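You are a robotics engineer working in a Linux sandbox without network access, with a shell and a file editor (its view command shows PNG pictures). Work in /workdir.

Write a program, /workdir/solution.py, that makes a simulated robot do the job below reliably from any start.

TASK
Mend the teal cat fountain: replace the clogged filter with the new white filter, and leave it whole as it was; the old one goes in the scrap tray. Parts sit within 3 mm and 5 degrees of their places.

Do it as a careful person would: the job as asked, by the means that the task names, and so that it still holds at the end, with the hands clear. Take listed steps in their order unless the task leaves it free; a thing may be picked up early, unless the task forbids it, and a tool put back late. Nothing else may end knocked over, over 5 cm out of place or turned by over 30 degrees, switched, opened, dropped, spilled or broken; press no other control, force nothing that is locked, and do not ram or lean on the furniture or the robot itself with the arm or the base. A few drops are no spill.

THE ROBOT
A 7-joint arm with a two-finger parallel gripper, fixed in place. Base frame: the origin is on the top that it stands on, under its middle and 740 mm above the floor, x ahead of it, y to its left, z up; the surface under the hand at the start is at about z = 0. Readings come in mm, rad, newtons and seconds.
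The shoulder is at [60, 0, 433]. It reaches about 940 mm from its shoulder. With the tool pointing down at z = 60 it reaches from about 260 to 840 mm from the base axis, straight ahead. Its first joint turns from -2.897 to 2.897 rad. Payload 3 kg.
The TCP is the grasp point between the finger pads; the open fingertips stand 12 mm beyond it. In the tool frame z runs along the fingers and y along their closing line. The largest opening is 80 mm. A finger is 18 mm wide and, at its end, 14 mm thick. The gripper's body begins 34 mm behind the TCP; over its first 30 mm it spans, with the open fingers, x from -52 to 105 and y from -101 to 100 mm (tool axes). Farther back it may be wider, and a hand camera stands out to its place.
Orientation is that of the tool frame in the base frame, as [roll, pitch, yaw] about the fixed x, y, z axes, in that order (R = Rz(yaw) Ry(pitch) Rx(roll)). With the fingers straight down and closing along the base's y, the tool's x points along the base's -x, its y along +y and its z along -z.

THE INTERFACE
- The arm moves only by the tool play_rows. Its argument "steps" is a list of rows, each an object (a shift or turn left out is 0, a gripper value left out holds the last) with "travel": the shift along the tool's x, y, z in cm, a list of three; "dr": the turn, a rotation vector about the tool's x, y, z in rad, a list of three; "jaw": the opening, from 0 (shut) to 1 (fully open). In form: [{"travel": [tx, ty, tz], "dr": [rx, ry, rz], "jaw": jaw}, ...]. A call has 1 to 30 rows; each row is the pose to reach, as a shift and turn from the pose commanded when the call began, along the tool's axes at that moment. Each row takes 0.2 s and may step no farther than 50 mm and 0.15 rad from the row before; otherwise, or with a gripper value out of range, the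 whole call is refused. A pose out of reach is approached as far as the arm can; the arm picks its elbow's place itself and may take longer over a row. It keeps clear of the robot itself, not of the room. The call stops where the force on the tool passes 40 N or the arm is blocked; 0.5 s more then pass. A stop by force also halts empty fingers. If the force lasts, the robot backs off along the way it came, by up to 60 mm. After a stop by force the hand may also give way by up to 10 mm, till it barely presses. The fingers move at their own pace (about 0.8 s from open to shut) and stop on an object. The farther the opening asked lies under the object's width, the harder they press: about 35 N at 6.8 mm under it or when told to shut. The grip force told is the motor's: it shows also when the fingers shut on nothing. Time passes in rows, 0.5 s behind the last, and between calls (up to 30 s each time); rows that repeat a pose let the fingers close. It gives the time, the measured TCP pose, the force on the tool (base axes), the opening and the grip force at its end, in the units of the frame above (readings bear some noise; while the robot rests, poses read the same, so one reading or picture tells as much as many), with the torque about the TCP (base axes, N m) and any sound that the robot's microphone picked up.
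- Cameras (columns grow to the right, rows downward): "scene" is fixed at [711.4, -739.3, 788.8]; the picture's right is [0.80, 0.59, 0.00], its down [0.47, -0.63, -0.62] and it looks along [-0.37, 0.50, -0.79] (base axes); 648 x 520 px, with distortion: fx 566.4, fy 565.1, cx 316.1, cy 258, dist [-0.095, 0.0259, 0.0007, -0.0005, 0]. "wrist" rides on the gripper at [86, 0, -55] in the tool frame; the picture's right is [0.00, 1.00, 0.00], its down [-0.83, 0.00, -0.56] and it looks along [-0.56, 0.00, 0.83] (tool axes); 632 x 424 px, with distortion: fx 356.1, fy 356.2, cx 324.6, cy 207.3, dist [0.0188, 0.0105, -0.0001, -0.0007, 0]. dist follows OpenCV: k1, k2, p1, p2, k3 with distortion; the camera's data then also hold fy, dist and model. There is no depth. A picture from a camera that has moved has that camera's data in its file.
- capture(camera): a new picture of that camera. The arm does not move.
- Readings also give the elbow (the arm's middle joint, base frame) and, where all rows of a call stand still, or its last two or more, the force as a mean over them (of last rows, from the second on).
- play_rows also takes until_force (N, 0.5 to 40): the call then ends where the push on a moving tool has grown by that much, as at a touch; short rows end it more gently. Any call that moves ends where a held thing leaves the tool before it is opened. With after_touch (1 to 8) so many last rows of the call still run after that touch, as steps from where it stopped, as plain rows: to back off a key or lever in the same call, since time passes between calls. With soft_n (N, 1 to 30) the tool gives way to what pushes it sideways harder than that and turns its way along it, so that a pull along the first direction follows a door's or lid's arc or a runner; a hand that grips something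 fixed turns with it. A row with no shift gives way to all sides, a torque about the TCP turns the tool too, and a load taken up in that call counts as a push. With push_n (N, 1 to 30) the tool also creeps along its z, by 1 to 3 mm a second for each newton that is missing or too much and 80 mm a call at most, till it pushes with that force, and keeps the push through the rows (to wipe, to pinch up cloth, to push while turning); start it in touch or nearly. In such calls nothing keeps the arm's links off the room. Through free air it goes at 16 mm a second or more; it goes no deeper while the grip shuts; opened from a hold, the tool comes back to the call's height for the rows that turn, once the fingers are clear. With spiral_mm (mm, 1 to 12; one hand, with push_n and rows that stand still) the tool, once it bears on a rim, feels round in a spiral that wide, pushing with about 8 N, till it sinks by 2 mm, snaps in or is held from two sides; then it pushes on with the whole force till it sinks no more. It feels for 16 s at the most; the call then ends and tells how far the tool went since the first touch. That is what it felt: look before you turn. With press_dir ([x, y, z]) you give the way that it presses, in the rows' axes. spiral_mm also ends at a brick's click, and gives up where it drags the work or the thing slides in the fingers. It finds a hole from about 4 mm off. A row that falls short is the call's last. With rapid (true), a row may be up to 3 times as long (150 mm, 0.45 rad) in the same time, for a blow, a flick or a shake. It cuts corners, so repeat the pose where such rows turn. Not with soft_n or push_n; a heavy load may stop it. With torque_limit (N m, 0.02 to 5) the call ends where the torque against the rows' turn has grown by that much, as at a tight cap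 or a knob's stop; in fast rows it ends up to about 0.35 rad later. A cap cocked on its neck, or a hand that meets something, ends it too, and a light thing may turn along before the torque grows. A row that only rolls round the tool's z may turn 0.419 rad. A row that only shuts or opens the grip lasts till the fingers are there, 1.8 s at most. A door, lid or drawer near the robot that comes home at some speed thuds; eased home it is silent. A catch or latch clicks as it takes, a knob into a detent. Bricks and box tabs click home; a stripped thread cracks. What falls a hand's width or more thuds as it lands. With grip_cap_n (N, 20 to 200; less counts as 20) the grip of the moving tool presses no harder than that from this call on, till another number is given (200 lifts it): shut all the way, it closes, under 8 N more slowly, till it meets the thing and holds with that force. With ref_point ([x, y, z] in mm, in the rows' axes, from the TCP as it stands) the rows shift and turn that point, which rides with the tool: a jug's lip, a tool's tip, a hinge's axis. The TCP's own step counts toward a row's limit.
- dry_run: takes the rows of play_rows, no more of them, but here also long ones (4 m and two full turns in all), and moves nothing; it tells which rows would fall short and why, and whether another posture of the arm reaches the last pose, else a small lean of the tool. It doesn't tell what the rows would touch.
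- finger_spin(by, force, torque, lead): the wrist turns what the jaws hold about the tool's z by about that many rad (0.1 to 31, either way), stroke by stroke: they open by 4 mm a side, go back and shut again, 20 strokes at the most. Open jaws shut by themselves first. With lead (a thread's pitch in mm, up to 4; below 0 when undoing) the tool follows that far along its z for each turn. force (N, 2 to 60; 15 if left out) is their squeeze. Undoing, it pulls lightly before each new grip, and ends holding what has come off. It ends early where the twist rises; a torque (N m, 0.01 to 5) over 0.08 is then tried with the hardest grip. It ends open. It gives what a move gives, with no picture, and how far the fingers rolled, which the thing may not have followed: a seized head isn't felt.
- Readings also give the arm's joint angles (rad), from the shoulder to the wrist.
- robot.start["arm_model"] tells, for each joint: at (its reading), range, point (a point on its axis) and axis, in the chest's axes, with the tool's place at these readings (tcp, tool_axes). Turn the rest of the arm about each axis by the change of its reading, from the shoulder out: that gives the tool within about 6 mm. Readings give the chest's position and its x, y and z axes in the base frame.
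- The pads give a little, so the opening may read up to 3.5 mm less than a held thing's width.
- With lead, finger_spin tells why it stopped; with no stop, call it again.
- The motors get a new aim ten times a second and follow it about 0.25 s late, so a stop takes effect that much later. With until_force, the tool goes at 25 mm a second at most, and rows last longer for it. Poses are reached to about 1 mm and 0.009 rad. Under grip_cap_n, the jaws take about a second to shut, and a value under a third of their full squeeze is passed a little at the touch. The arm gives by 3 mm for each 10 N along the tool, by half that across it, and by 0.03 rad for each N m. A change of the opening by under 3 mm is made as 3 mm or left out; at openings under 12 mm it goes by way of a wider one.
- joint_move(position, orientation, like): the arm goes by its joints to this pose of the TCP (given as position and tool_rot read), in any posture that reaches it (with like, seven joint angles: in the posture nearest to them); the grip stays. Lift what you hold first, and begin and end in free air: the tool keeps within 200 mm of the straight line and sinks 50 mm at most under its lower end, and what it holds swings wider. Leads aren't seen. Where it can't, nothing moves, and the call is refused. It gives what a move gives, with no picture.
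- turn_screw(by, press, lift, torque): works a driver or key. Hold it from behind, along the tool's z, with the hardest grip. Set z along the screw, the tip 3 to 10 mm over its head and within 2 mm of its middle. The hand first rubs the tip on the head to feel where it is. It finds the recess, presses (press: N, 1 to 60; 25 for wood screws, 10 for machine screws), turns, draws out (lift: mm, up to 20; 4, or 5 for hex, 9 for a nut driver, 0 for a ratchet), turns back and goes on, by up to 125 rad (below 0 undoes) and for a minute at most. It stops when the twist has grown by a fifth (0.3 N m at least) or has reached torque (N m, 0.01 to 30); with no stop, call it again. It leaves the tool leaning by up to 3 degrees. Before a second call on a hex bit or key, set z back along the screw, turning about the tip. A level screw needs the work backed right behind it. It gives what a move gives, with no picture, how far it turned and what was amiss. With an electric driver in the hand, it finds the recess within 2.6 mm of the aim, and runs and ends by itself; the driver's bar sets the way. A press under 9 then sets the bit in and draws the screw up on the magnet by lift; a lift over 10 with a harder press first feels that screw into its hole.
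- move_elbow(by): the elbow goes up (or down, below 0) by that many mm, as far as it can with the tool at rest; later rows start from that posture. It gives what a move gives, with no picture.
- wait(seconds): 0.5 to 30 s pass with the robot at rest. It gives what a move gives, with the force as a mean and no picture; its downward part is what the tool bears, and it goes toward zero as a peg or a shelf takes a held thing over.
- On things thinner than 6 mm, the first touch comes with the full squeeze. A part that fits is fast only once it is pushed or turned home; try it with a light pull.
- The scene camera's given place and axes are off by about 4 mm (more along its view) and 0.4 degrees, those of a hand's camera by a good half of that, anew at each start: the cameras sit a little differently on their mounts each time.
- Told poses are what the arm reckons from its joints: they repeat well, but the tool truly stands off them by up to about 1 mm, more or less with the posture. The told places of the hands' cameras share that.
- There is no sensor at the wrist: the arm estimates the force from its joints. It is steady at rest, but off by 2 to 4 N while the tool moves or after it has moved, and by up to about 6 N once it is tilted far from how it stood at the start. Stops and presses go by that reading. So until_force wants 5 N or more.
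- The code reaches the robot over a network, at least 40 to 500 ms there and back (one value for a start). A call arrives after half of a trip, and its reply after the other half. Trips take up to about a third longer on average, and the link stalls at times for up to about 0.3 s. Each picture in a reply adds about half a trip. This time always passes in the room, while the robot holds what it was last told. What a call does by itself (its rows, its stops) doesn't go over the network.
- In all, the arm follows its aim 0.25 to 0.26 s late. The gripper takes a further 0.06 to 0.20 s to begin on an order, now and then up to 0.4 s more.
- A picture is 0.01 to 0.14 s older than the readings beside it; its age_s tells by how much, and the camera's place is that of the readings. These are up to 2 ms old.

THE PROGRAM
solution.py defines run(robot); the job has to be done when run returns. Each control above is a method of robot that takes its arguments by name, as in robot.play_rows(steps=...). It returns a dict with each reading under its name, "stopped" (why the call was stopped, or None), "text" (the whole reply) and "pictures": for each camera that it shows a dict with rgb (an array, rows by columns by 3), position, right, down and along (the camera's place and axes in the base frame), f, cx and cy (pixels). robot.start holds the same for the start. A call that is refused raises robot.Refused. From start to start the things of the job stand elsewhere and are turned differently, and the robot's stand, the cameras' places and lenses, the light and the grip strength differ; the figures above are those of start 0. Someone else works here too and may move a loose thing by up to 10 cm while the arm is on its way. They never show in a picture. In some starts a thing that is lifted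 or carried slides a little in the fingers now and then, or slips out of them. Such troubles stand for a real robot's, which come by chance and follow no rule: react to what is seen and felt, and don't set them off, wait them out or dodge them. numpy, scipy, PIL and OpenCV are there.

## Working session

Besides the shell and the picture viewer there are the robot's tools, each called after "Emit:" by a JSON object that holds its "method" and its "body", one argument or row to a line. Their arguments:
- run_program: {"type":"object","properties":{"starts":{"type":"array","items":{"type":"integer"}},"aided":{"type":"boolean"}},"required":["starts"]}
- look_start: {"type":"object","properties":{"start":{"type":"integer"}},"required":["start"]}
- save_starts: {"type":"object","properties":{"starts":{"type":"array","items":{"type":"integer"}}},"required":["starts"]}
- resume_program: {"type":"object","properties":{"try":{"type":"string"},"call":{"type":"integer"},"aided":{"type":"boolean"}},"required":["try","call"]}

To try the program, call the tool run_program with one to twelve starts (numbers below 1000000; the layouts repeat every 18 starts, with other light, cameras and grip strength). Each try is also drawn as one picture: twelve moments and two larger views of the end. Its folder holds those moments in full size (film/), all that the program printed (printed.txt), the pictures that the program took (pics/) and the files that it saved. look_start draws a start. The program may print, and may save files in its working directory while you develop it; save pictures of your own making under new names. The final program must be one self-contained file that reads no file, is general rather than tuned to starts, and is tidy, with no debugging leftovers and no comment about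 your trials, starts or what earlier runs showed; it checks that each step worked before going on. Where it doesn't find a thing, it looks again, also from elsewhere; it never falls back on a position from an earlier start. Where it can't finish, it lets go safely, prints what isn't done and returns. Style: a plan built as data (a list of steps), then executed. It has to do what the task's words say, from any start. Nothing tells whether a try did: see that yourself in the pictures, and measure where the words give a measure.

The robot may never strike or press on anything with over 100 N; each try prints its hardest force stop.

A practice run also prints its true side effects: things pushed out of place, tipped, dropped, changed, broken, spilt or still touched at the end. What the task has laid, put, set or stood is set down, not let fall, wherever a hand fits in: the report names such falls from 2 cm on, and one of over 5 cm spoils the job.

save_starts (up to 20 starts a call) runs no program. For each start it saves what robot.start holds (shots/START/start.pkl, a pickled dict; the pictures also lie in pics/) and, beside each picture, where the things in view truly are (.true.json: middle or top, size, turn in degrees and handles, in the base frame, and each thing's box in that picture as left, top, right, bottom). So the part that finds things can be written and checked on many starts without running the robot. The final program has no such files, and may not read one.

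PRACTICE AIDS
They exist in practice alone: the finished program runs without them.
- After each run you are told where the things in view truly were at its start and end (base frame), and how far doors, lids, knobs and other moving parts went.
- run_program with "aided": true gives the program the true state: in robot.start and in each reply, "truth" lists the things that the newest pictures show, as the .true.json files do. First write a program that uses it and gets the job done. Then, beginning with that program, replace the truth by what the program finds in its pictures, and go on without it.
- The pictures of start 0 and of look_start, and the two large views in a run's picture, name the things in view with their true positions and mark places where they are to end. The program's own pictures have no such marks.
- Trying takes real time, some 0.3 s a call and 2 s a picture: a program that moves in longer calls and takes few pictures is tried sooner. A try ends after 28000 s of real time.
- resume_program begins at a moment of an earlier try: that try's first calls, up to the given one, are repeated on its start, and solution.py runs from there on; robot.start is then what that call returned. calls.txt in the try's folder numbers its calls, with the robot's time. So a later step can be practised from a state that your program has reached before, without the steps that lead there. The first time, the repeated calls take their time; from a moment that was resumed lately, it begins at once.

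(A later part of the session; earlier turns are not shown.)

```bash
cd /workdir; ls; wc -l src/*.py; cat build.sh; cat src/a_head.py
```

```text
build.sh
dev
pics
runs
shots
solution.py
src
start0
  235 src/a_head.py
  320 src/b_vision.py
  255 src/c_arm.py
   96 src/d_bench.py
  610 src/e_job.py
 1516 total
#!/bin/sh
cd /workdir; cat src/*.py > solution.py; [ "$1" = final ] || cat dev/wrap.py ${2:+dev/$2} >> solution.py; python -c "compile(open('solution.py').read(),'s','exec')"; wc -l solution.py
"""Replaces the clogged filter of the cat fountain.

The fountain is a loose stack on the basin's post: filter, pump cover, riser pipe, dish, spout.
The upper parts are set aside on free table, the filters are changed and the stack is built up again.
All parts are round, so each is found by fitting its profile to the edges in a picture.
Lengths are in mm, angles in rad, forces in N; places are in the base frame.
"""
from collections import namedtuple
from contextlib import suppress
from functools import cached_property, partial
from itertools import cycle, product

import cv2
import numpy as np
from scipy.spatial.distance import cdist
from scipy.spatial.transform import Rotation

# profile: (radius, height) corners; seat: height of its foot in the whole fountain; guide: the part that it
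# goes onto; grips: (height over its foot, opening), first where it stands, then where it has fallen over;
# rests: the tilts in degrees at which it lies still on a level floor; tint: its colour class.
Kind = namedtuple("Kind", "profile seat guide grips rests tint")
RING = [(14.1, 0), (22.1, 0), (23.5, 1.4), (23.5, 30.4), (22.1, 31.8), (14.1, 31.8)]
RING_GRIPS = [(16, 45.7), (24, 45.7), (8, 45.7)]
KINDS = {
    "basin": Kind([(0, 0), (84.3, 0), (93.6, 62.6), (89.4, 62.6), (79.9, 11.6), (75, 6.5), (32.4, 6.5),
                   (32.4, 9.6), (30, 9.6), (30, 6.5), (12.8, 6.5), (12.8, 37.3), (11.8, 38.7), (4.8, 38.7),
                   (4.8, 59.6), (3.7, 61.8), (0, 61.8)], 0, None, [], [0], "teal"),
    "clogged filter": Kind(RING, 7, "basin", [(30, 45.7), *RING_GRIPS], [0, 90], "brown"),
    "white filter": Kind(RING, 7, "basin", [(28, 45.7), *RING_GRIPS], [0, 90], "pale"),
    "pump cover": Kind([(24.6, 0), (28.6, 0), (28.6, 36.8), (26.6, 38.9), (5.9, 38.9), (5.9, 36), (24.6, 36)],
                       7, "basin", [(29, 56), (20, 56), (29, 56), (9, 56)], [0, 90, 180], "pale"),
    "riser pipe": Kind([(6, 0), (18.1, 0), (18.1, 2.3), (11.4, 2.9), (12.1, 27.5), (7.1, 27.5), (7.1, 60.2),
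                        (5.9, 61.5), (3.7, 61.5), (3.7, 22), (6, 22)],
                       46.9, "basin", [(42, 13.3), (19, 23), (42, 13.3)], [0, 101], "pale"),
    "dish": Kind([(7.4, 0), (58, 0), (66.1, 12.4), (64.4, 12.4), (57, 1), (17, 1), (17, 18.3), (16, 19.5),
                  (7.4, 19.5)], 74.8, "riser pipe", [(16, 32.9), (16, 32.9)], [0], "pale"),
    "spout": Kind([(7.5, 0), (16.1, 0), (16.1, 15.8), (12.9, 20.7), (2.7, 23.8), (2.7, 12), (7.5, 12)],
                  96.9, "riser pipe", [(14, 31), (8, 31), (1, 31), (14, 31)], [0, 90, 178], "yellow"),
}
WHOLE = ("basin", "clogged filter", "pump cover", "riser pipe", "dish", "spout")
# How the dish can lean on the riser pipe or the basin: its middle's distance from their axis and height, its tilt.
LEANING = [(17, 104, 71), (31, 68, 71), (37, 65, 66), (42, 63, 62), (48, 60, 56), (28, 98, 42), (36, 99, 35),
           (45, 99, 28), (54, 95, 24), (128, 50, 46), (136, 45, 40), (144, 41, 34), (152, 38, 29)]
SNAPS = ("pump cover", "riser pipe", "spout")
TRAY_SIZE, TRAY_RIM, TRAY_FLOOR = (120, 100), 22, 4
LEAFLET_HALF, LEAFLET_LEAN, LEAFLET_TOP = 210, 153, 265
PLATE_LOW, PLATE_HIGH, POLE = (-220, -160, 0), (135, 225, 100), np.array([-180, 175, 0])
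UP = np.array([0.0, 0.0, 1.0])


class Trouble(Exception):
    """A step did not work out and may be tried again."""


class Missing(Trouble):
    """A thing shows in none of the pictures."""


class Buried(Trouble):
    """A part has fallen into the basin and a mounted one is over it; the arguments are their names."""


# ---------------------------------------------------------------- geometry

def unit(v):
    return v / np.maximum(np.linalg.norm(v, axis=-1, keepdims=True), 1e-9)


def spin(rotvec):
    return Rotation.from_rotvec(rotvec).as_matrix()


def wrap(angle):
    return (angle + np.pi) % (2 * np.pi) - np.pi


def bearing(point):
    return np.arctan2(point[1], point[0])


def at_height(point, z):
    return np.array([point[0], point[1], z], float)


def ring(radius, z, count):
    turn = 2 * np.pi * np.arange(count) / count
    return np.stack([radius * np.cos(turn), radius * np.sin(turn), np.full(count, float(z))], 1)


def disc(radius, step):
    """Level offsets on a square grid, out to the radius."""
    line = step * np.arange(-int(radius / step), int(radius / step) + 1)
    points = np.stack([*np.meshgrid(line, line), np.zeros((len(line),) * 2)], -1).reshape(-1, 3)
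    return points[np.linalg.norm(points, axis=1) <= radius]


def peaks(points, scores, apart, count):
    """Indices of the best scores whose points lie well apart."""
    scores, best = scores.astype(float), []
    while len(best) < count and len(scores) and scores.max() > 0:
        best.append(int(scores.argmax()))
        scores[np.linalg.norm(points - points[best[-1]], axis=1) < apart] = 0
    return best


class Body:
    """A round part, placed by the middle of its foot and the direction of its axis."""

    def __init__(self, name, foot, axis=UP):
        self.name, self.kind = name, KINDS[name]
        self.profile = np.array(self.kind.profile, float)
        self.radius, self.height = self.profile.max(0)
        self.foot, self.axis = np.array(foot, float), unit(np.array(axis, float))

    @property
    def middle(self):
        return self.point(self.height / 2)

    @property
    def tilt(self):
        return np.arccos(np.clip(self.axis[2], -1, 1))

    @property
    def bottom(self):
        """The height of its lowest point."""
        return self.foot[2] + (self.profile @ [-np.sin(self.tilt), self.axis[2]]).min()

    @property
    def tint(self):
        """Its colour class; the steel dish mirrors the basin when it stands on edge."""
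        return "mirror" if self.name == "dish" and self.tilt > 0.9 else self.kind.tint

    @cached_property
    def frame(self):
        side = np.eye(3)[np.argmin(np.abs(self.axis))]
        first = unit(side - self.axis * (side @ self.axis))
        return np.stack([first, np.cross(self.axis, first), self.axis], 1)

    @cached_property
    def cloud(self):
        """Points all over its surface."""
        rings = []
        for here, there in zip(self.profile, np.roll(self.profile, -1, 0)):
            for r, z in np.linspace(here, there, 1 + int(np.linalg.norm(there - here) / 10), endpoint=False):
                rings.append(ring(r, z, max(8, int(r * 0.7))))
        return self.foot + np.concatenate(rings) @ self.frame.T

    def point(self, height):
        return self.foot + height * self.axis

    def moved(self, shift=np.zeros(3), turn=np.eye(3), pivot=np.zeros(3)):
        return Body(self.name, pivot + turn @ (self.foot - pivot) + shift, turn @ self.axis)

    def flipped(self):
        return Body(self.name, self.point(self.height), -self.axis)

    def toward(self, direction):
        """A ring is the same from both ends: this gives it with its axis nearer to the direction."""
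        return self.flipped() if self.kind.profile is RING and self.axis @ direction < 0 else self

    def hides(self, points, eye):
        """Which of the points this body hides from the eye."""
        p, d = (points - self.foot) @ self.frame, (eye - points) @ self.frame
        (r0, z0), (r1, z1) = self.profile.T[:, :, None], np.roll(self.profile, -1, 0).T[:, :, None]
        flat = z1 == z0
        slope = (r1 - r0) / np.where(flat, 1, z1 - z0)
        rp, rd = r0 + slope * (p[:, 2] - z0), slope * d[:, 2]
        a = d[:, 0] ** 2 + d[:, 1] ** 2 - rd ** 2
        b = p[:, 0] * d[:, 0] + p[:, 1] * d[:, 1] - rp * rd
        c = p[:, 0] ** 2 + p[:, 1] ** 2 - rp ** 2
        with np.errstate(all="ignore"):
            t = (z0 - p[:, 2]) / d[:, 2]
            r = np.hypot(p[:, 0] + t * d[:, 0], p[:, 1] + t * d[:, 1])
            hit = flat & (t > 0) & (t < 1) & ((r - r0) * (r - r1) <= 0)
            root = np.sqrt(b * b - a * c)
            for t in ((-b - root) / a, (-b + root) / a):
                z = p[:, 2] + t * d[:, 2]
                hit |= ~flat & (t > 0) & (t < 1) & ((z - z0) * (z - z1) <= 0)
        return hit.any(0)

    def edges(self, view, others=(), spacing=4.0):
        """Unhidden points of its creases and outlines, with their normals in the picture."""
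        eye = (view.origin - self.foot) @ self.frame
        step = spacing * np.linalg.norm(eye) / view.focal[0]
        ahead = np.roll(self.profile, -1, 0)
        along = unit(ahead - self.profile)
        out = np.stack([along[:, 1], -along[:, 0]], 1)
        corner = unit(out + np.roll(out, 1, 0))
        rows = []
        for i, (r, z) in enumerate(self.profile):
            if r > 0:
                count = int(np.clip(2 * np.pi * r / step, 6, 160))
                turn = bearing(eye) + 2 * np.pi * (np.arange(count) + 0.5) / count
                rows.append(np.broadcast_arrays(turn, r, z, *corner[i], 1.0, 0.0, 0.0))
            count = int(np.linalg.norm(ahead[i] - self.profile[i]) / step)
            if out[i, 0] > 0.05 and count:
                cosine = (r - out[i, 1] * (eye[2] - z) / out[i, 0]) / max(np.hypot(*eye[:2]), 1e-6)
                side = np.linspace(self.profile[i], ahead[i], 2 * count + 1)[1::2].T
                for sign in (-1, 1) if abs(cosine) < 1 else ():
                    turn = bearing(eye) + sign * np.arccos(cosine)
                    rows.append(np.broadcast_arrays(turn, *side, *out[i], 0.0, *along[i]))
        turn, r, z, out_r, out_z, around, run_r, run_z = np.concatenate(rows, 1)[:, :, None]
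        radial = np.hstack([np.cos(turn), np.sin(turn), 0 * turn]) @ self.frame.T
        points = self.foot + radial * r + self.axis * z
        lifted = points + 0.15 * (radial * out_r + self.axis * out_z)
        tangent = np.cross(self.axis, radial) * around + radial * run_r + self.axis * run_z
        keep = np.arange(len(points))
        for body in (self, *others):
            keep = keep[~body.hides(lifted[keep], view.origin)]
        return points[keep], view.normals(points[keep], tangent[keep])


def resting(name, near, floor, tilts):
    """The part on a level floor in every direction, at each of the tilts."""
    bodies = [Body(name, np.zeros(3), axis) for tilt in np.radians(tilts)
              for axis in ring(np.sin(tilt), np.cos(tilt), max(1, int(30 * np.sin(tilt))))]
    return [body.moved(at_height(near - body.middle, floor - body.bottom)) for body in bodies]


def leaning_dishes(centre):
    """The dish leaning on every side of the fountain at the centre."""
    dishes = []
    for (distance, height, tilt), outward in product(LEANING, ring(1, 0, 45)):
        dish = Body("dish", centre, at_height(np.tan(np.radians(tilt)) * outward, 1))
        dishes.append(dish.moved(at_height(centre + distance * outward, height) - dish.middle))
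    return dishes


def leaflet_points(place, along, up):
    """Points of the leaflet's leaning sheet; place is (x, y, yaw) of the middle of its lower edge."""
    along, up = np.broadcast_arrays(along, up)
    local = np.stack([along * LEAFLET_HALF, up * LEAFLET_LEAN, np.maximum(up, 0) * LEAFLET_TOP], -1)
    return local.reshape(-1, 3) @ spin(UP * place[2]).T + at_height(place, 0)
```

```bash
cd /workdir; cat src/c_arm.py
```

```text
# ---------------------------------------------------------------- arm

Pose = namedtuple("Pose", "position axes")
FULL_OPEN = 80.0


def pointing(yaw, lean=0.0):
    """Tool axes with the fingers down and the camera looking along yaw, the fingers leaned that way."""
    c, s = np.cos(yaw), np.sin(yaw)
    return np.array([[-c, -s, 0], [-s, c, 0], [0, 0, -1]]) @ spin([0, -lean, 0])


def heading(axes):
    return np.arctan2(-axes[0, 1], axes[1, 1])


def rotvec(matrix):
    return Rotation.from_matrix(matrix).as_rotvec()


def shifted(pose, by):
    return Pose(pose.position + by, pose.axes)


def backed(pose, by):
    return shifted(pose, -by * pose.axes[:, 2])


def between(start, end, share):
    return Pose(start.position + share * (end.position - start.position),
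                spin(share * rotvec(end.axes @ start.axes.T)) @ start.axes)


def eased(length, turn):
    """Shares of a move, one for each row, slow at both ends; the last is repeated."""
    count = int(np.ceil(1.5 * max(length / 42, turn / 0.135, 0.1)))
    shares = np.append(np.arange(1, count + 1) / count, 1)
    return shares ** 2 * (3 - 2 * shares)


def span(start, end):
    return np.linalg.norm(end.position - start.position), np.linalg.norm(rotvec(end.axes @ start.axes.T))


def line(start, end):
    return [between(start, end, share) for share in eased(*span(start, end))]


def stepped(poses, length, turn):
    """The poses after the first, with more put in so that no step is longer than length and turn."""
    steps = []
    for here, there in zip(poses, poses[1:]):
        count = int(np.ceil(max(*np.divide(span(here, there), (length, turn)), 0.1)))
        steps += [between(here, there, (k + 1) / count) for k in range(count)]
    return steps


def finger_boxes(opening):
    """Boxes round the fingers, as lowest and highest corners in the tool frame."""
    boxes = np.array([[[-9.5, -0.5, 2], [9.5, 17, 12]], [[-9.5, -0.5, -8], [9.5, 20.5, 2]],
                      [[-10.5, 5, -15], [10.5, 23.5, -6]], [[-10.5, 9, -38], [10.5, 27, -15]]]) + [0, opening / 2, 0]
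    return np.concatenate([boxes, np.sort(boxes * [1, -1, 1], axis=1)])


def hand_boxes(*openings):
    """Boxes round the gripper's body, its camera, its neck and its fingers at each of the openings."""
    return np.concatenate([[[[-49, -101, -150], [49, 101, -35]], [[49, -50, -150], [96, 50, -47]],
                            [[96, -50, -150], [106, 50, -58]], [[-70, -70, -220], [70, 70, -150]]],
                           *map(finger_boxes, openings)])


def lowest(boxes, pose):
    """The height of the lowest corner of boxes that ride with the tool."""
    return pose.position[2] + (boxes * pose.axes[2]).min(1).sum(1).min()


def corners(box, pose):
    return pose.position + np.array(list(product(*box.T))) @ pose.axes.T


class Arm:
    """Moves the tool, and keeps count of the commanded pose that the rows start from."""

    FLANGE, WRIST_OFFSET, NEAREST, FOLDED, FARTHEST, GIRTH = 207, 88, 205, 218, 708, 80
    UPPER_ARM, FOREARM, FOREARM_SKEW, ROLLS = 326.6, 392.8, 0.21, (-3.4, 1.85)

    def __init__(self, robot):
        self.robot, self.reading = robot, robot.start
        chest = np.array(self.reading["chest axes"]).T
        self.shoulder = self.reading["chest position"] + chest @ self.reading["arm_model"]["point"][1]
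        self.aim, self.heard = self.pose, ""

    def call(self, control, **arguments):
        try:
            self.reading = control(**arguments)
        except self.robot.Refused as refusal:
            raise Trouble(f"a move was refused ({refusal})") from refusal
        self.heard += str(self.reading.get("heard", ""))

    @property
    def pose(self):
        return Pose(np.array(self.reading["position"], float),
                    Rotation.from_euler("xyz", self.reading["tool_rot"]).as_matrix())

    @property
    def width(self):
        return self.reading["width"]

    @property
    def load(self):
        """The downward force on the tool."""
        return -self.reading["ft_force"][2]

    @property
    def twisted(self):
        """Whether the upper arm or the forearm has rolled far to the side."""
        return abs(self.reading["joint angles"][2]) > 0.9 or abs(self.reading["joint angles"][4]) > 1.2

    @property
    def hooked(self):
        """Whether the forearm passes behind the pole of the robot's stand."""
        elbow, tool = np.array(self.reading["elbow"]), self.pose.position
        return elbow[1] < POLE[1] < tool[1] and np.cross(tool - elbow, POLE - elbow)[2] < 0

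    def polar(self, point):
        offset = point[:2] - self.shoulder[:2]
        return np.linalg.norm(offset), bearing(offset)

    def roll(self, pose):
        """The last joint's angle at this pose, with the arm in an upright plane."""
        middle = np.mean(self.ROLLS)
        return middle + wrap(self.polar(pose.position)[1] - heading(pose.axes) - middle)

    def wrist(self, pose):
        """The middle of the wrist at this pose, and the direction of its crosswise joint."""
        along = pose.axes[:, 2]
        flange = pose.position - self.FLANGE * along
        left = np.cross(UP, flange - self.shoulder)
        side = unit(left - along * (left @ along))
        return flange - self.WRIST_OFFSET * np.cross(along, side), side

    def bend(self, pose):
        """The angle between the forearm and the tool at this pose."""
        outward, _, up = pose.axes[:, 2] @ spin(UP * self.polar(pose.position)[1])
        offset = self.wrist(pose)[0] - self.shoulder
        distance = np.linalg.norm(offset)
        cosine = (self.FOREARM ** 2 + distance ** 2 - self.UPPER_ARM ** 2) / (2 * self.FOREARM * distance)
        forearm = np.pi - np.arccos(offset[2] / distance) - np.arccos(min(cosine, 1)) - self.FOREARM_SKEW
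        return forearm - np.arctan2(outward, -up)

    def wrings(self, pose):
        """Whether the tool leans so far to the side that the forearm has to roll over."""
        sideways = pose.axes[:, 2] @ spin(UP * self.polar(pose.position)[1])[:, 1]
        return abs(sideways) > np.clip(0.12 + 1.2 * self.bend(pose), 0.12, 0.62)

    def reaches(self, pose):
        """Whether the pose is in easy reach, with room left in the joints of the wrist."""
        return (self.NEAREST < np.linalg.norm(self.wrist(pose)[0] - self.shoulder) < self.FARTHEST
                and self.ROLLS[0] < self.roll(pose) < self.ROLLS[1] and self.bend(pose) > -0.4 and not self.wrings(pose))

    def twists(self, poses):
        """Whether the forearm would roll far on this way; it rolls along with a tool that is in line with it."""
        rolls = np.abs(np.diff([self.roll(pose) for pose in poses]))
        along = sum(roll for roll, pose in zip(rolls, poses) if self.bend(pose) < 0.27)
        return along > 0.9 or any(map(self.wrings, poses[1:]))

    def spaced(self, pose):
        """The pose, moved outward if the wrist would come too near the shoulder."""
        offset = self.wrist(pose)[0] - self.shoulder
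        lack = np.sqrt(max(self.FOLDED ** 2 - offset[2] ** 2, 0)) - np.linalg.norm(offset[:2])
        return shifted(pose, max(lack, 0) * unit(at_height(offset, 0)))

    def gap(self, pose, boxes, points):
        """The least distance from the points to the forearm, the wrist and boxes that ride with the tool."""
        local = ((points - pose.position) @ pose.axes).astype(np.float32)[:, None]
        outside = np.maximum(np.maximum(boxes[:, 0] - local, local - boxes[:, 1]), 0)
        wrist, side = self.wrist(pose)
        back = unit(self.shoulder + 100 * UP - wrist)
        links = [wrist + a * side + b * back for a, b in product((-75, 75), (0, 110))]
        links += [wrist + 220 * back, backed(pose, self.FLANGE + 20).position]
        return min(np.sqrt(np.einsum("pbc,pbc->pb", outside, outside).min(initial=np.inf)),
                   cdist(links, points).min(initial=np.inf) - self.GIRTH)

    def round_pose(self, distance, direction, height, roll=0.0, tilt=np.zeros(3)):
        """The pose at that distance and direction from the shoulder; the tilt turns with the direction."""
        turn = spin(UP * direction)
        return Pose(at_height(self.shoulder + distance * turn[:, 0], height), turn @ spin(tilt) @ pointing(-roll))

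    def arc(self, start, end):
        """A move round the shoulder that keeps the last joint within its range."""
        def terms(pose):
            distance, direction = self.polar(pose.position)
            tilt = rotvec(pose.axes @ pointing(heading(pose.axes)).T) @ spin(UP * direction)
            return np.array([distance, direction, pose.position[2], self.roll(pose), *tilt])

        first, change = terms(start), terms(end) - terms(start)
        length = np.linalg.norm(change[:3] * [1, first[0] + max(change[0], 0), 1])
        shares = eased(length, abs(change[1] - change[3]) + np.linalg.norm(change[4:]))
        return [self.round_pose(*now[:4], now[4:]) for now in first + shares[:, None] * change]

    def route(self, goal, height):
        """Up to the height, round to above the goal and down to it."""
        first, last = (Pose(at_height(pose.position, height), pose.axes) for pose in (self.aim, goal))
        up = line(self.aim, first) if height > self.aim.position[2] + 1 else []
        down = line(last, goal) if height > goal.position[2] + 1 else []
        return up + self.arc(first, last) + down

    def follow(self, poses, opening=None, **options):
        """Plays the poses as rows and tells whether the last was reached."""
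        poses = stepped([self.aim, *poses], 48, 0.145)
        for first in range(0, len(poses), 22):
            batch, start = poses[first:first + 22], self.aim
            rows = [{"travel": ((pose.position - start.position) @ start.axes / 10).tolist(),
                     "dr": rotvec(start.axes.T @ pose.axes).tolist()} for pose in batch]
            if opening is not None:
                rows[0]["jaw"] = float(np.clip(opening / FULL_OPEN, 0, 1))
            self.call(self.robot.play_rows, steps=rows, **options)
            stop, (missed, turned) = self.reading["stopped"] or "", span(batch[-1], self.pose)
            if "row's line" in stop and "until_force" in options:
                way = unit(batch[-1].position - [start, *batch][-2].position)
                self.aim = shifted(batch[-1], way * ((self.pose.position - batch[-1].position) @ way))
                return False
            if stop or missed > 4 or turned > 0.04:
                self.aim = self.pose
                return False
            self.aim = between(batch[-1], self.pose, 0.2)
        return True

    def feel(self, start, goal, pace, opening=None, force=6.0):
        """Goes to the start and on toward the goal by so many mm a row, till it touches something."""
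        self.follow(stepped([self.aim, start, goal], pace, 0.03), opening, until_force=force)

    def press(self, force):
        """Pushes straight down from a touch with about that force, and eases off."""
        self.follow([shifted(self.aim, -UP * depth) for depth in (*np.arange(1.5, 22, 1.5), 0)], until_force=force)

    def work_in(self, force):
        """Feels round for the way in, then pushes along the fingers with that force."""
        self.call(self.robot.play_rows, steps=[{}], push_n=force, spiral_mm=3)
        self.aim = self.pose

    def untwist(self, goal):
        """Goes to the goal by the joints, so that the arm's links end in an upright plane."""
        like = np.array([self.polar(goal.position)[1], 0.2, 0, 2.3, 0, 0.8, self.roll(goal)])
        self.call(self.robot.joint_move, position=goal.position.tolist(), like=like.tolist(),
                  orientation=Rotation.from_matrix(goal.axes).as_euler("xyz").tolist())
        self.aim = self.pose

    def grip(self, opening):
        self.follow([self.aim] * 2, opening)

    def look(self, camera, mount):
        return View(self.robot.capture(camera=camera)["pictures"][camera], mount)
```

```bash
cd /workdir; cat src/e_job.py
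```

```text
# ---------------------------------------------------------------- the job

HOVER = 50      # a part is looked at from this far before the grip
OVER = 25       # a held part passes this far over other things
SPARE = 24      # the fingers stand this much wider than the part that they come for
SEEN = 0.33     # the least agreement that counts as seeing a part
CLEAR = 0.43    # the same where it is not known just where the part is
SURE = 0.55     # an agreement that ends the search for a better one
ASKEW = 0.06    # a part that is tilted more than this in the fingers is set down and taken anew
LEANS = np.arange(0, np.pi, 0.1)
TURNS = sorted(np.radians(range(-180, 180, 15)), key=abs)


def ways_to_take(body):
    """Cost, yaws, lean and grips of each way; the hand leans so as to turn a fallen part toward upright."""
    tilt, footward = body.tilt, bearing(-body.axis)
    grips = body.kind.grips[:1] if tilt < 0.5 else body.kind.grips[1:]
    if np.sin(tilt) < 0.12:
        return [(0, None, 0.7 * (tilt > 1), grips)]
    ways = [(0, [footward], np.clip(tilt - 1.1, min(tilt, 0.4), 0.7), grips),
            (30, [footward + np.pi], -np.clip(tilt - 0.7, min(tilt, 0.4), 1.0), grips)]
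    if np.sin(tilt) > 0.95:
        ways.append((200, [footward + np.pi / 2, footward - np.pi / 2], 0, [(body.height / 2, body.height - 1)]))
    return ways


def squared(part):
    """A part in the tool frame as the closing pads leave it: midway between them, and square to them."""
    axis = unit(part.axis * ([0, 1, 0] if abs(part.axis[1]) > 0.7 else [1, 0, 1]))
    return Body(part.name, part.middle * [1, 0, 1] - axis * part.height / 2, axis).toward([0.2, 0, -1])


class Job:
    """The steps of the plan, and the looking and handling that they are made of."""

    def __init__(self, robot):
        self.arm = Arm(robot)
        self.bench = Bench(self.arm.shoulder)
        self.mount = np.zeros(6)
        self.yaw = heading(self.arm.aim.axes)
        self.held, self.hold_width = None, None
        self.turned, self.hunts = dict.fromkeys(KINDS, 0.0), cycle(range(3))
        self.first_views = [View(robot.start["pictures"][camera]) for camera in ("scene", "wrist")]

    # -------- moving

    def crowding(self, pose, boxes, clouds):
        """A cost for how near the arm comes to things at this pose; infinite where it would touch."""
        if lowest(boxes, pose) < 0:
            return np.inf
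        gaps = [self.arm.gap(pose, boxes, cloud) for cloud in clouds]
        return np.inf if min(gaps) < 1 else sum(max(0, 30 - gap) ** 2 for gap in gaps)

    def best_pose(self, name, place, boxes, leans, yaws=None):
        """Of the poses place(yaw, lean), the least leaned and least crowded in reach: its cost, yaw and lean.

        The yaw that brings the named part back turned as it was at first is liked best.
        """
        clouds = self.bench.clouds()
        liked = -self.turned[name] if self.held else self.yaw + self.turned[name]
        best = (np.inf, None, None)
        for size in leans:
            for yaw, lean in product(yaws or liked + np.array(TURNS), {size, -size}):
                cost = 120 * abs(wrap(yaw - liked))
                if cost < best[0] and self.arm.reaches(place(yaw, lean)):
                    best = min(best, (cost + self.crowding(place(yaw, lean), boxes, clouds), yaw, lean),
                               key=lambda option: option[0])
            if best[0] < np.inf:
                break
        return best

    def move(self, poses, opening=None):
        poses = [self.arm.spaced(pose) for pose in poses]
        arrived = self.arm.follow(poses, opening)
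        if not arrived and not self.arm.reading["stopped"] and span(self.arm.pose, poses[-1])[0] < 20:
            arrived = self.arm.follow(line(self.arm.aim, poses[-1]))
        self.check_grip()
        if not arrived:
            raise Trouble(f"the arm did not get there ({self.arm.reading['stopped'] or 'out of reach'})")

    def rise(self, by):
        self.move(line(self.arm.aim, shifted(self.arm.aim, UP * by)))

    def travel(self, goal, opening=None):
        """Goes to the pose, as low as it can while well clear of everything."""
        boxes, points = hand_boxes(opening or self.arm.width), np.concatenate(self.bench.clouds())
        if self.held:
            boxes = np.concatenate([boxes, [[self.held.cloud.min(0), self.held.cloud.max(0) + 8 * UP]]])
        least = max(self.arm.aim.position[2], goal.position[2])
        for height in np.arange(least, max(least + 1, 420), 10):
            route = [self.arm.spaced(pose) for pose in self.arm.route(goal, height)]
            level = [pose for pose in route if pose.position[2] > height - 1]
            if not self.arm.twists(level) and all(min(self.arm.gap(pose, boxes, points), lowest(boxes, pose)) > 15
                                                  for pose in level):
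                break
        self.move(route, opening)

    def overlook(self, point, height, turn=0.0):
        """A pose in easy reach from which the hand camera looks down on the point."""
        distance, direction = self.arm.polar(point)
        return self.arm.round_pose(np.clip(distance, 345, 700), direction, height, -turn)

    def unhook(self):
        """Brings the arm out from behind its stand's pole, by drawing it in and swinging it round."""
        for place in ((450, 3.1, 450), (140, 3.1, 700), (140, 1.3, 700), (400, 1.3, 400)):
            self.move(self.arm.route(self.arm.round_pose(*place), max(place[2], self.arm.aim.position[2])))

    def straighten(self):
        """Sets a twisted arm straight, high over the table."""
        if self.arm.twisted:
            goal = self.overlook(self.arm.aim.position, 340)
            with suppress(Trouble):
                self.travel(goal)
            with suppress(Trouble):
                self.arm.untwist(goal)

    # -------- looking

    def carried(self):
        """The held part where it is now."""
        pose = self.arm.pose
        return self.held.moved(pose.position, pose.axes)

    def glance(self, camera="wrist"):
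        view = self.arm.look(camera, self.mount * (camera == "wrist"))
        for box in finger_boxes(self.arm.width):
            view.cover(corners(box, self.arm.pose))
        return self.bench.take_in(view)

    def besides(self, *names):
        """The known bodies that may hide those named."""
        return [body for body in self.bench.bodies if body.name not in names] + ([self.carried()] if self.held else [])

    def spot_fountain(self, view, near, radius):
        group = [body.moved(at_height(near - self.bench.fountain[0].foot, 0)) for body in self.bench.fountain]
        others = self.besides(*[body.name for body in group])
        fits = search(view, [group], others, 20)
        if not fits or fits[0].score < SURE:
            fits = best_of(fits + search(view, [group], others, radius), 1)
        if not fits or fits[0].score < SEEN:
            return False
        self.bench.fountain = [old.moved(at_height(new.foot - old.foot, 0))
                               for old, new in zip(self.bench.fountain, fits[0].bodies)]
        return True

    def spot_tray(self, view, near, radius):
        tray = find_tray(view, near, radius + 80)
        if tray is not None:
            self.bench.tray = tray
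        return tray is not None

    def fit_part(self, view, guesses, radius, count, spread):
        """The fits of a part that have its colour, best first; weak ones where it was not found are left out."""
        others = self.besides(guesses[0].name)
        fits = search(view, [[guess] for guess in guesses], others, radius, count, spread)
        vacant = self.bench.vacant[guesses[0].name]
        return [fit for fit in fits if fit.score > SEEN and colouring(view, fit.bodies[0], others) > 0.4
                and all(np.linalg.norm(fit.bodies[0].middle - point) > 15 or fit.score > SURE for point in vacant)]

    def spot_standing(self, name, view, near, radius):
        for fit in self.fit_part(view, [Body(name, at_height(near, 0))], radius, 5, STANDING)[:1]:
            if fit.score > SURE and colouring(view, fit.bodies[0], self.besides(name)) > 0.7:
                self.bench.put(fit.bodies[0])
                return True
        return False

    def spot_fallen(self, name, view, near, radius):
        """Looks for the part at rest on the table, then anyhow on or in the fountain."""
        seat, rests = self.bench.seat(name).foot, KINDS[name].rests
        stages = [(resting(name, near, 0, rests), radius)]
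        if np.linalg.norm((seat - near)[:2]) < 250:
            floors = [floor for floor in (6.5, 26, 46, 60, 76, 94) if floor < self.bench.top]
            stages += [([Body(name, seat + UP * z) for z in range(0, 40, 4)], 6)]
            stages += [(resting(name, seat, floor, rests), 90) for floor in floors]
            if name == "dish":
                stages += [(leaning_dishes(seat), 6)]
            else:
                stages += [(resting(name, seat, floor, range(12, 170, 13)), 90) for floor in floors]
        fits = []
        for count, (guesses, reach) in enumerate(stages):
            fits = best_of(fits + self.fit_part(view, guesses, reach, 10, TUMBLED), 1)
            if fits and fits[0].score > SURE and count:
                break
        if fits and fits[0].score > CLEAR:
            self.bench.put(fits[0].bodies[0])
            return True
        return False

    def hunt(self, what, spot, near):
        """Looks for a thing from three sides of the place, then all over the table, till spot finds it."""
        places = [(near, 230, turn) for turn in np.roll((0, 1.3, -1.3), next(self.hunts))]
        for distance, turn in ((350, 0), (350, -0.7), (620, -0.5), (620, 0), (620, 0.5), (350, 0.7)):
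            point = at_height(self.arm.shoulder, 0) + spin(UP * (self.arm.polar(near)[1] + turn))[:, 0] * distance
            if self.bench.bare[np.linalg.norm(self.bench.plan.points - point, axis=2) < 100].mean() > 0.4:
                places.append((point, 330, 0))
        for count, (point, height, turn) in enumerate(places):
            self.travel(self.overlook(point, height, turn), None if self.held else FULL_OPEN)
            if spot(self.glance(), point, 1.2 * height) or (count % 3 == 2 and spot(self.glance("scene"), near, 600)):
                return
        raise Missing(f"the {what} was not found")

    def find_lost(self, name):
        """Looks for a part from where it was last; one that shows nowhere may be under the dish."""
        try:
            self.hunt(name, partial(self.spot_fallen, name), self.bench.lost[name])
        except Missing as missing:
            if self.bench.fountain[-1].name == "dish":
                raise Buried(name, "dish") from missing
            raise

    def find_fountain(self, view):
        """Finds the fountain anew and tells whether it still stands where it was."""
        before = self.bench.fountain[0].foot
        if self.spot_fountain(view, before, 130):
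            return np.linalg.norm(self.bench.fountain[0].foot - before) < 15
        self.hunt("fountain", self.spot_fountain, before)
        return False

    def find_part(self, name, view):
        """Finds the part anew and tells whether it still lies as it did."""
        if self.bench.mounted(name):
            return self.find_fountain(view)
        before = self.bench.body(name)
        standing = not before.tilt and not before.foot[2]
        fits = self.fit_part(view, [before, before.flipped()], 20, 6, STANDING if standing else TUMBLED)
        if fits and fits[0].score > CLEAR:
            self.bench.put(fits[0].bodies[0].toward(before.axis))
        else:
            self.bench.lose(before)
            if not self.spot_fallen(name, view, before.middle, 130):
                self.bench.vacant[name].append(before.middle)
                self.find_lost(name)
                return False
        after = self.bench.body(name)
        return after.axis @ before.axis > 0.99 and np.linalg.norm(after.middle - before.middle) < 20

    def measure(self, body, view, radius=6):
        """The part's own fit near where it should be, free to tilt a little, or None."""
        fits = search(view, [[body]], self.besides(body.name), radius, 3, (4, 4, 3, 0.05, 0.05, 0.05))
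        return fits[0].bodies[0] if fits and fits[0].score > SEEN else None

    def measure_held(self, view):
        """Notes how the part lies in the fingers now."""
        pose = self.arm.pose
        fit = fit_held(view, self.carried(), pose)
        if fit.score > SEEN:
            self.held = fit.bodies[0].moved(-pose.position).moved(turn=pose.axes.T)

    # -------- handling

    def check_grip(self):
        stop = self.arm.reading["stopped"] or ""
        if self.held and (self.arm.width < self.hold_width - 5 or "left the tool" in stop):
            part, self.held = self.carried(), None
            self.turned[part.name] = 0.0
            self.bench.lose(part)
            raise Trouble(f"the {part.name} slipped out of the fingers")

    def plan_grip(self, body):
        """How to take the part: a function from the part to the tool's pose, its width there, and the opening."""
        def place(part, yaw, lean, height, back, slant):
            return backed(Pose(part.point(height), pointing(yaw, slant + lean)), back)

        options = [(cost + 100 * lean + 8 * rank - body.point(height)[2] + 10 * back + 3 * (SPARE - spare),
                    yaws, lean, partial(place, height=height, back=back, slant=slant), width, spare)
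                   for cost, yaws, slant, grips in ways_to_take(body) for rank, (height, width) in enumerate(grips)
                   for lean, back, spare in product(LEANS[:10], (0, 3, 6, 9), (SPARE, 12, 6))]
        for _, yaws, lean, pose_for, width, spare in sorted(options, key=lambda option: option[0]):
            opening = min(width + spare, FULL_OPEN)
            boxes = hand_boxes(opening, width + 6)
            _, yaw, lean = self.best_pose(body.name, partial(pose_for, body), boxes, [lean], yaws)
            if yaw is not None:
                return partial(pose_for, yaw=yaw, lean=lean), width, opening
        if not self.bench.mounted(body.name):
            self.bench.lose(body)
            if self.bench.in_basin(body.middle) and self.bench.fountain[-1].name in ("dish", "riser pipe"):
                raise Buried(body.name, self.bench.fountain[-1].name)
        raise Trouble(f"the hand cannot get at the {body.name}")

    def approach(self, name):
        """Brings the open fingers round the part; gives the part as seen just before, and its width there."""
        self.straighten()
        if self.bench.body(name) is None:
            self.find_lost(name)
        for _ in range(5):
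            pose_for, width, opening = self.plan_grip(self.bench.body(name))
            self.travel(backed(pose_for(self.bench.body(name)), HOVER), opening)
            view = self.glance()
            if self.find_part(name, view):
                boxes = hand_boxes(opening, width + 6)
                if self.crowding(pose_for(self.bench.body(name)), boxes, self.bench.clouds()) < np.inf:
                    break
        else:
            raise Trouble(f"the {name} does not stay put")
        body = self.bench.body(name)
        if self.bench.mounted(name):
            body = self.measure(body, view) or body
        pose = pose_for(body)
        for force in (6, 9):
            self.arm.feel(backed(pose, min(HOVER - 4, span(self.arm.aim, pose)[0])), pose, 4.8, opening, force)
            if span(self.arm.pose, pose)[0] < 3:
                return body, width
        self.move(line(self.arm.aim, backed(pose, HOVER)))
        raise Trouble(f"the fingers met something on their way to the {name}")

    def pick(self, name):
        """Grips the part as it lies, by degrees so as not to jolt it, and draws it off its seat."""
        body, width = self.approach(name)
        self.arm.heard = ""
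        for opening in (width + 3, width - 2, 0):
            self.arm.grip(opening)
        if abs(self.arm.width - width) > 4:
            self.let_go(width + SPARE)
            raise Trouble(f"the fingers missed the {name}")
        pose = self.arm.pose
        self.held, self.hold_width = squared(body.moved(-pose.position).moved(turn=pose.axes.T)), self.arm.width
        self.turned[name] -= heading(pose.axes)
        self.bench.remove(name)
        if not self.draw_off():
            self.let_go(width + SPARE)
            self.bench.fountain.append(body)
            raise Trouble(f"the {name} does not come off")

    def draw_off(self):
        """Lifts the held part a little and tells whether it came free; if not, the hand goes back."""
        base, load = self.arm.aim, self.arm.load
        self.move([shifted(base, UP * z) for z in (2, 4, 6, 8, 8, 8)])
        if self.arm.load - load < 7:
            return True
        self.move([shifted(base, UP * z) for z in (6, 4, 2, 1, 0, 0)])
        return False

    def take(self, name):
        """Ends holding the part upright; one that has fallen over or turned in the fingers is stood up first."""
        for _ in range(6):
            if not self.held:
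                self.pick(name)
            if self.held.tilt > np.pi - ASKEW:
                return
            self.stand()
        raise Trouble(f"the {name} could not be stood up")

    def held_lean(self):
        """The lean of the tool at which the held part is most nearly upright; none if it is held by its ends."""
        return np.arctan2(-self.held.axis[0], -self.held.axis[2]) * (abs(self.held.axis[1]) < 0.7)

    def standing(self, point, yaw, lean):
        """The tool's pose that rests the held part on the point, that far from upright."""
        axes = pointing(yaw, self.held_lean() + lean)
        part = self.held.moved(turn=axes)
        return Pose(point - at_height(part.foot, part.bottom), axes)

    def hover(self, point, height, leans):
        """Brings the held part to that height over the point, and looks at it and at what is below."""
        boxes = hand_boxes(self.hold_width + 14)
        _, yaw, lean = self.best_pose(self.held.name, partial(self.standing, point), boxes, leans)
        if yaw is None:
            raise Trouble(f"the hand cannot get the {self.held.name} there")
        self.travel(shifted(self.standing(point, yaw, lean), UP * (height - point[2])))
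        view = self.glance()
        self.measure_held(view)
        return view, partial(self.standing, yaw=yaw, lean=lean)

    def lower(self, goal):
        """Lowers the held part till it bears on something, and tells how far above the goal that is."""
        for force in (6, 9):
            start = Pose(at_height(goal.position, self.arm.aim.position[2] - 1), goal.axes)
            self.arm.feel(start, shifted(goal, -3 * UP), 2.5, force=force)
            self.check_grip()
            short = self.arm.pose.position[2] - goal.position[2]
            if short < 2:
                break
        return short

    def push_home(self, goal):
        """Lowers the held part to the goal, working it in where it needs that, and tells whether it went home."""
        def short():
            return self.arm.pose.position[2] - goal.position[2]

        def home():
            return "snap" in self.arm.heard if self.held.name in SNAPS else short() < 2

        self.arm.heard = ""
        self.lower(goal)
        for force in (17, 23, 30) if self.held.name in SNAPS else (10, 10):
            if not home():
                push = self.arm.work_in if short() > 3 else self.arm.press
                push(force)
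                self.check_grip()
        return home()

    def let_go(self, opening=None):
        """Opens the fingers and draws the hand back."""
        if self.held:
            self.turned[self.held.name] += heading(self.arm.pose.axes)
        self.held = None
        self.arm.grip(opening or self.arm.width + 14)
        self.move(line(self.arm.aim, backed(self.arm.aim, HOVER)))

    def free_spot(self):
        """A place on the bare table, near the fountain, where the held part can be set down most nearly upright."""
        room, points = self.bench.room()[::4, ::4].ravel(), self.bench.plan.points[::4, ::4].reshape(-1, 3)
        reach = np.linalg.norm((points - self.arm.shoulder)[:, :2], axis=1)
        costs = (0.3 * np.maximum(self.held.radius + 50 + self.held.height - room, 0) ** 2
                 + 0.2 * np.maximum(np.abs(reach - 540) - 150, 0) ** 2
                 + np.linalg.norm(points - self.bench.fountain[0].foot, axis=1))
        costs[room < self.held.radius + 22] = np.inf
        boxes = hand_boxes(self.hold_width + SPARE)
        for lean in LEANS[LEANS > abs(self.held_lean()) - 1.35]:
            best, least = None, np.inf
            for i in np.argsort(costs)[:100]:
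                if costs[i] < least:
                    cost = costs[i] + self.best_pose(self.held.name, partial(self.standing, points[i]), boxes, [lean])[0]
                    best, least = (points[i], cost) if cost < least else (best, least)
            if best is not None:
                return best, lean
        raise Trouble(f"there is no room for the {self.held.name}")

    def stand(self):
        """Sets the held part down on the bare table and sees how it stands."""
        name, (spot, lean) = self.held.name, self.free_spot()
        _, pose_for = self.hover(spot, OVER, [lean])
        if self.lower(pose_for(spot)) > 5:
            self.bench.block(spot, 60)
            self.rise(HOVER)
            raise Trouble(f"something is in the way of the {name}")
        part = self.carried()
        self.bench.put(Body(name, at_height(part.foot, 0)))
        self.let_go()
        if part.tilt > 0.3:
            self.bench.lose(part)
            self.find_lost(name)
        else:
            self.find_part(name, self.glance())

    def insert(self, name):
        """Lines the part up over its seat, pushes it home and lets go."""
        for _ in range(5):
            self.take(name)
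            view, pose_for = self.hover(self.bench.seat(name).foot, self.bench.top + OVER, [0])
            if self.find_fountain(view) and self.held.tilt > np.pi - ASKEW:
                break
        else:
            raise Trouble(f"the {name} could not be lined up")
        seat = self.bench.seat(name)
        if not self.push_home(pose_for(seat.foot)) and self.draw_off():
            self.rise(self.bench.top + OVER - self.carried().foot[2])
            raise Trouble(f"the {name} did not go home")
        self.bench.fountain.append(Body(name, at_height(self.carried().foot, seat.foot[2])))
        self.let_go()

    def tray_spot(self):
        """The tray's middle, or a little nearer where that is hard to reach."""
        middle = at_height(self.bench.tray, TRAY_FLOOR)
        distance, direction = self.arm.polar(middle)
        return middle - np.clip(distance - 750, 0, 14) * spin(UP * direction)[:, 0]

    # -------- steps

    def survey(self):
        """Finds the leaflet, the bare table and the fountain from afar."""
        self.bench.leaflet = find_leaflet(self.first_views)
        for view in self.first_views:
            self.bench.take_in(view)
        middle = at_height(self.arm.aim.position, 0)
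        self.rise(max(320 - self.arm.aim.position[2], 0))
        if self.arm.hooked:
            self.unhook()
        self.straighten()
        self.bench.fountain = [Body(name, middle + UP * KINDS[name].seat) for name in WHOLE]
        if not any(self.spot_fountain(view, middle, 750) for view in self.first_views):
            self.hunt("fountain", self.spot_fountain, middle)

    def calibrate(self):
        """Finds how the hand camera sits on its mount, from three sides of the fountain."""
        basin = self.bench.fountain[0].foot
        self.yaw, views = self.arm.polar(basin)[1], []
        side = 1.2 if wrap(heading(self.arm.aim.axes) - self.yaw) > 0 else -1.2
        for turn in (side, 0, -side):
            self.travel(self.overlook(basin, 185, turn))
            views.append(self.glance())
        self.spot_fountain(views[1], basin, 130)
        score, mount, fountain = max((calibrate(views, self.bench.fountain, depth) for depth in range(-8, 9, 4)),
                                     key=lambda result: result[0])
        if score < CLEAR:
            self.hunt("fountain", self.spot_fountain, basin)
            raise Trouble("the fountain was not where it had been seen")
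        self.mount, self.bench.fountain = mount, fountain

    def find_supplies(self):
        """Finds the tray and the white filter."""
        views, near = [self.glance("scene"), *self.first_views], self.bench.fountain[0].foot
        for what, spot in (("tray", self.spot_tray), ("white filter", partial(self.spot_standing, "white filter"))):
            if not any(spot(view, near, 750) for view in views):
                self.hunt(what, spot, near)

    def set_aside(self, name):
        """Stands the part on the bare table."""
        self.take(name)
        self.stand()

    def scrap(self, name):
        """Stands the part in the scrap tray."""
        self.take(name)
        for _ in range(4):
            before = self.tray_spot()
            view, pose_for = self.hover(before, 60, LEANS[:7])
            if not self.spot_tray(view, before, 130):
                self.hunt("tray", self.spot_tray, before)
            elif np.linalg.norm(self.tray_spot() - before) < 25:
                break
        else:
            raise Trouble("the tray does not stay put")
        if self.lower(pose_for(self.tray_spot())) > 5:
            self.rise(HOVER)
            raise Trouble("something is in the way in the tray")
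        part = Body(name, at_height(self.carried().foot, TRAY_FLOOR))
        self.bench.put(part)
        self.let_go()
        self.find_part(name, self.glance())
        if not self.bench.in_tray(self.bench.body(name).middle):
            raise Trouble(f"the {name} is not in the tray")

    def fit(self, name):
        """Sets the part on its seat in the fountain and sees that it sits right."""
        if not self.bench.mounted(name):
            self.insert(name)
        view = self.glance()
        self.find_fountain(view)
        seat, part = self.bench.seat(name), self.measure(self.bench.body(name), view)
        if part is None or np.linalg.norm(part.middle - seat.middle) > 3 or part.tilt > 0.08:
            self.bench.lose(seat)
            raise Trouble(f"the {name} does not sit right")
        self.bench.fountain[-1] = Body(name, at_height(part.middle, seat.foot[2]))

    def withdraw(self):
        """Takes the hand clear and sees that the fountain is whole."""
        self.travel(self.overlook(self.bench.fountain[0].foot, 230), FULL_OPEN)
        self.find_fountain(self.glance())

    def give_up(self):
        """Sets down what the hand holds, if need be right where it is, and takes the hand clear."""
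        with suppress(Trouble):
            if self.held:
                self.stand()
        with suppress(Trouble):
            if self.held:
                self.lower(shifted(self.arm.aim, -UP * self.carried().bottom))
                self.let_go()
        with suppress(Trouble):
            self.rise(max(230 - self.arm.aim.position[2], 0))


Step = namedtuple("Step", "words action parts")
PLAN = [
    Step("find the fountain", Job.survey, ()),
    Step("calibrate the hand camera", Job.calibrate, ()),
    Step("find the tray and the white filter", Job.find_supplies, ()),
    Step("take off the spout", Job.set_aside, ("spout",)),
    Step("take off the dish", Job.set_aside, ("dish",)),
    Step("take off the riser pipe", Job.set_aside, ("riser pipe",)),
    Step("take off the pump cover", Job.set_aside, ("pump cover",)),
    Step("put the clogged filter in the scrap tray", Job.scrap, ("clogged filter",)),
    Step("fit the white filter", Job.fit, ("white filter",)),
    Step("fit the pump cover", Job.fit, ("pump cover",)),
    Step("fit the riser pipe", Job.fit, ("riser pipe",)),
    Step("fit the dish", Job.fit, ("dish",)),
    Step("fit the spout", Job.fit, ("spout",)),
    Step("take the hand clear", Job.withdraw, ()),
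]
ATTEMPTS = 5


def detour(part, above):
    """The steps that get a part out of the basin from under another."""
    return [Step(f"take off the {above}", Job.set_aside, (above,)),
            Step(f"get the {part} out of the basin", Job.set_aside, (part,)),
            Step(f"fit the {above}", Job.fit, (above,))]


def carry_out(job, steps):
    """Carries out the steps, each one anew after a trouble, and gives those that are left undone."""
    for number, step in enumerate(steps):
        for _ in range(ATTEMPTS):
            try:
                step.action(job, *step.parts)
                break
            except Buried as buried:
                left = carry_out(job, detour(*buried.args))
                if left:
                    return left + steps[number:]
            except Trouble as trouble:
                print(f"While trying to {step.words}: {trouble}.")
                with suppress(Trouble):
                    job.straighten()
        else:
            return steps[number:]
    return []


def run(robot):
    job = Job(robot)
    left = carry_out(job, PLAN)
    if left:
        job.give_up()
        print("Not done: " + "; ".join(step.words for step in left) + ".")
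    else:
        print("The fountain is whole with the white filter in it; the clogged one is in the scrap tray.")
```

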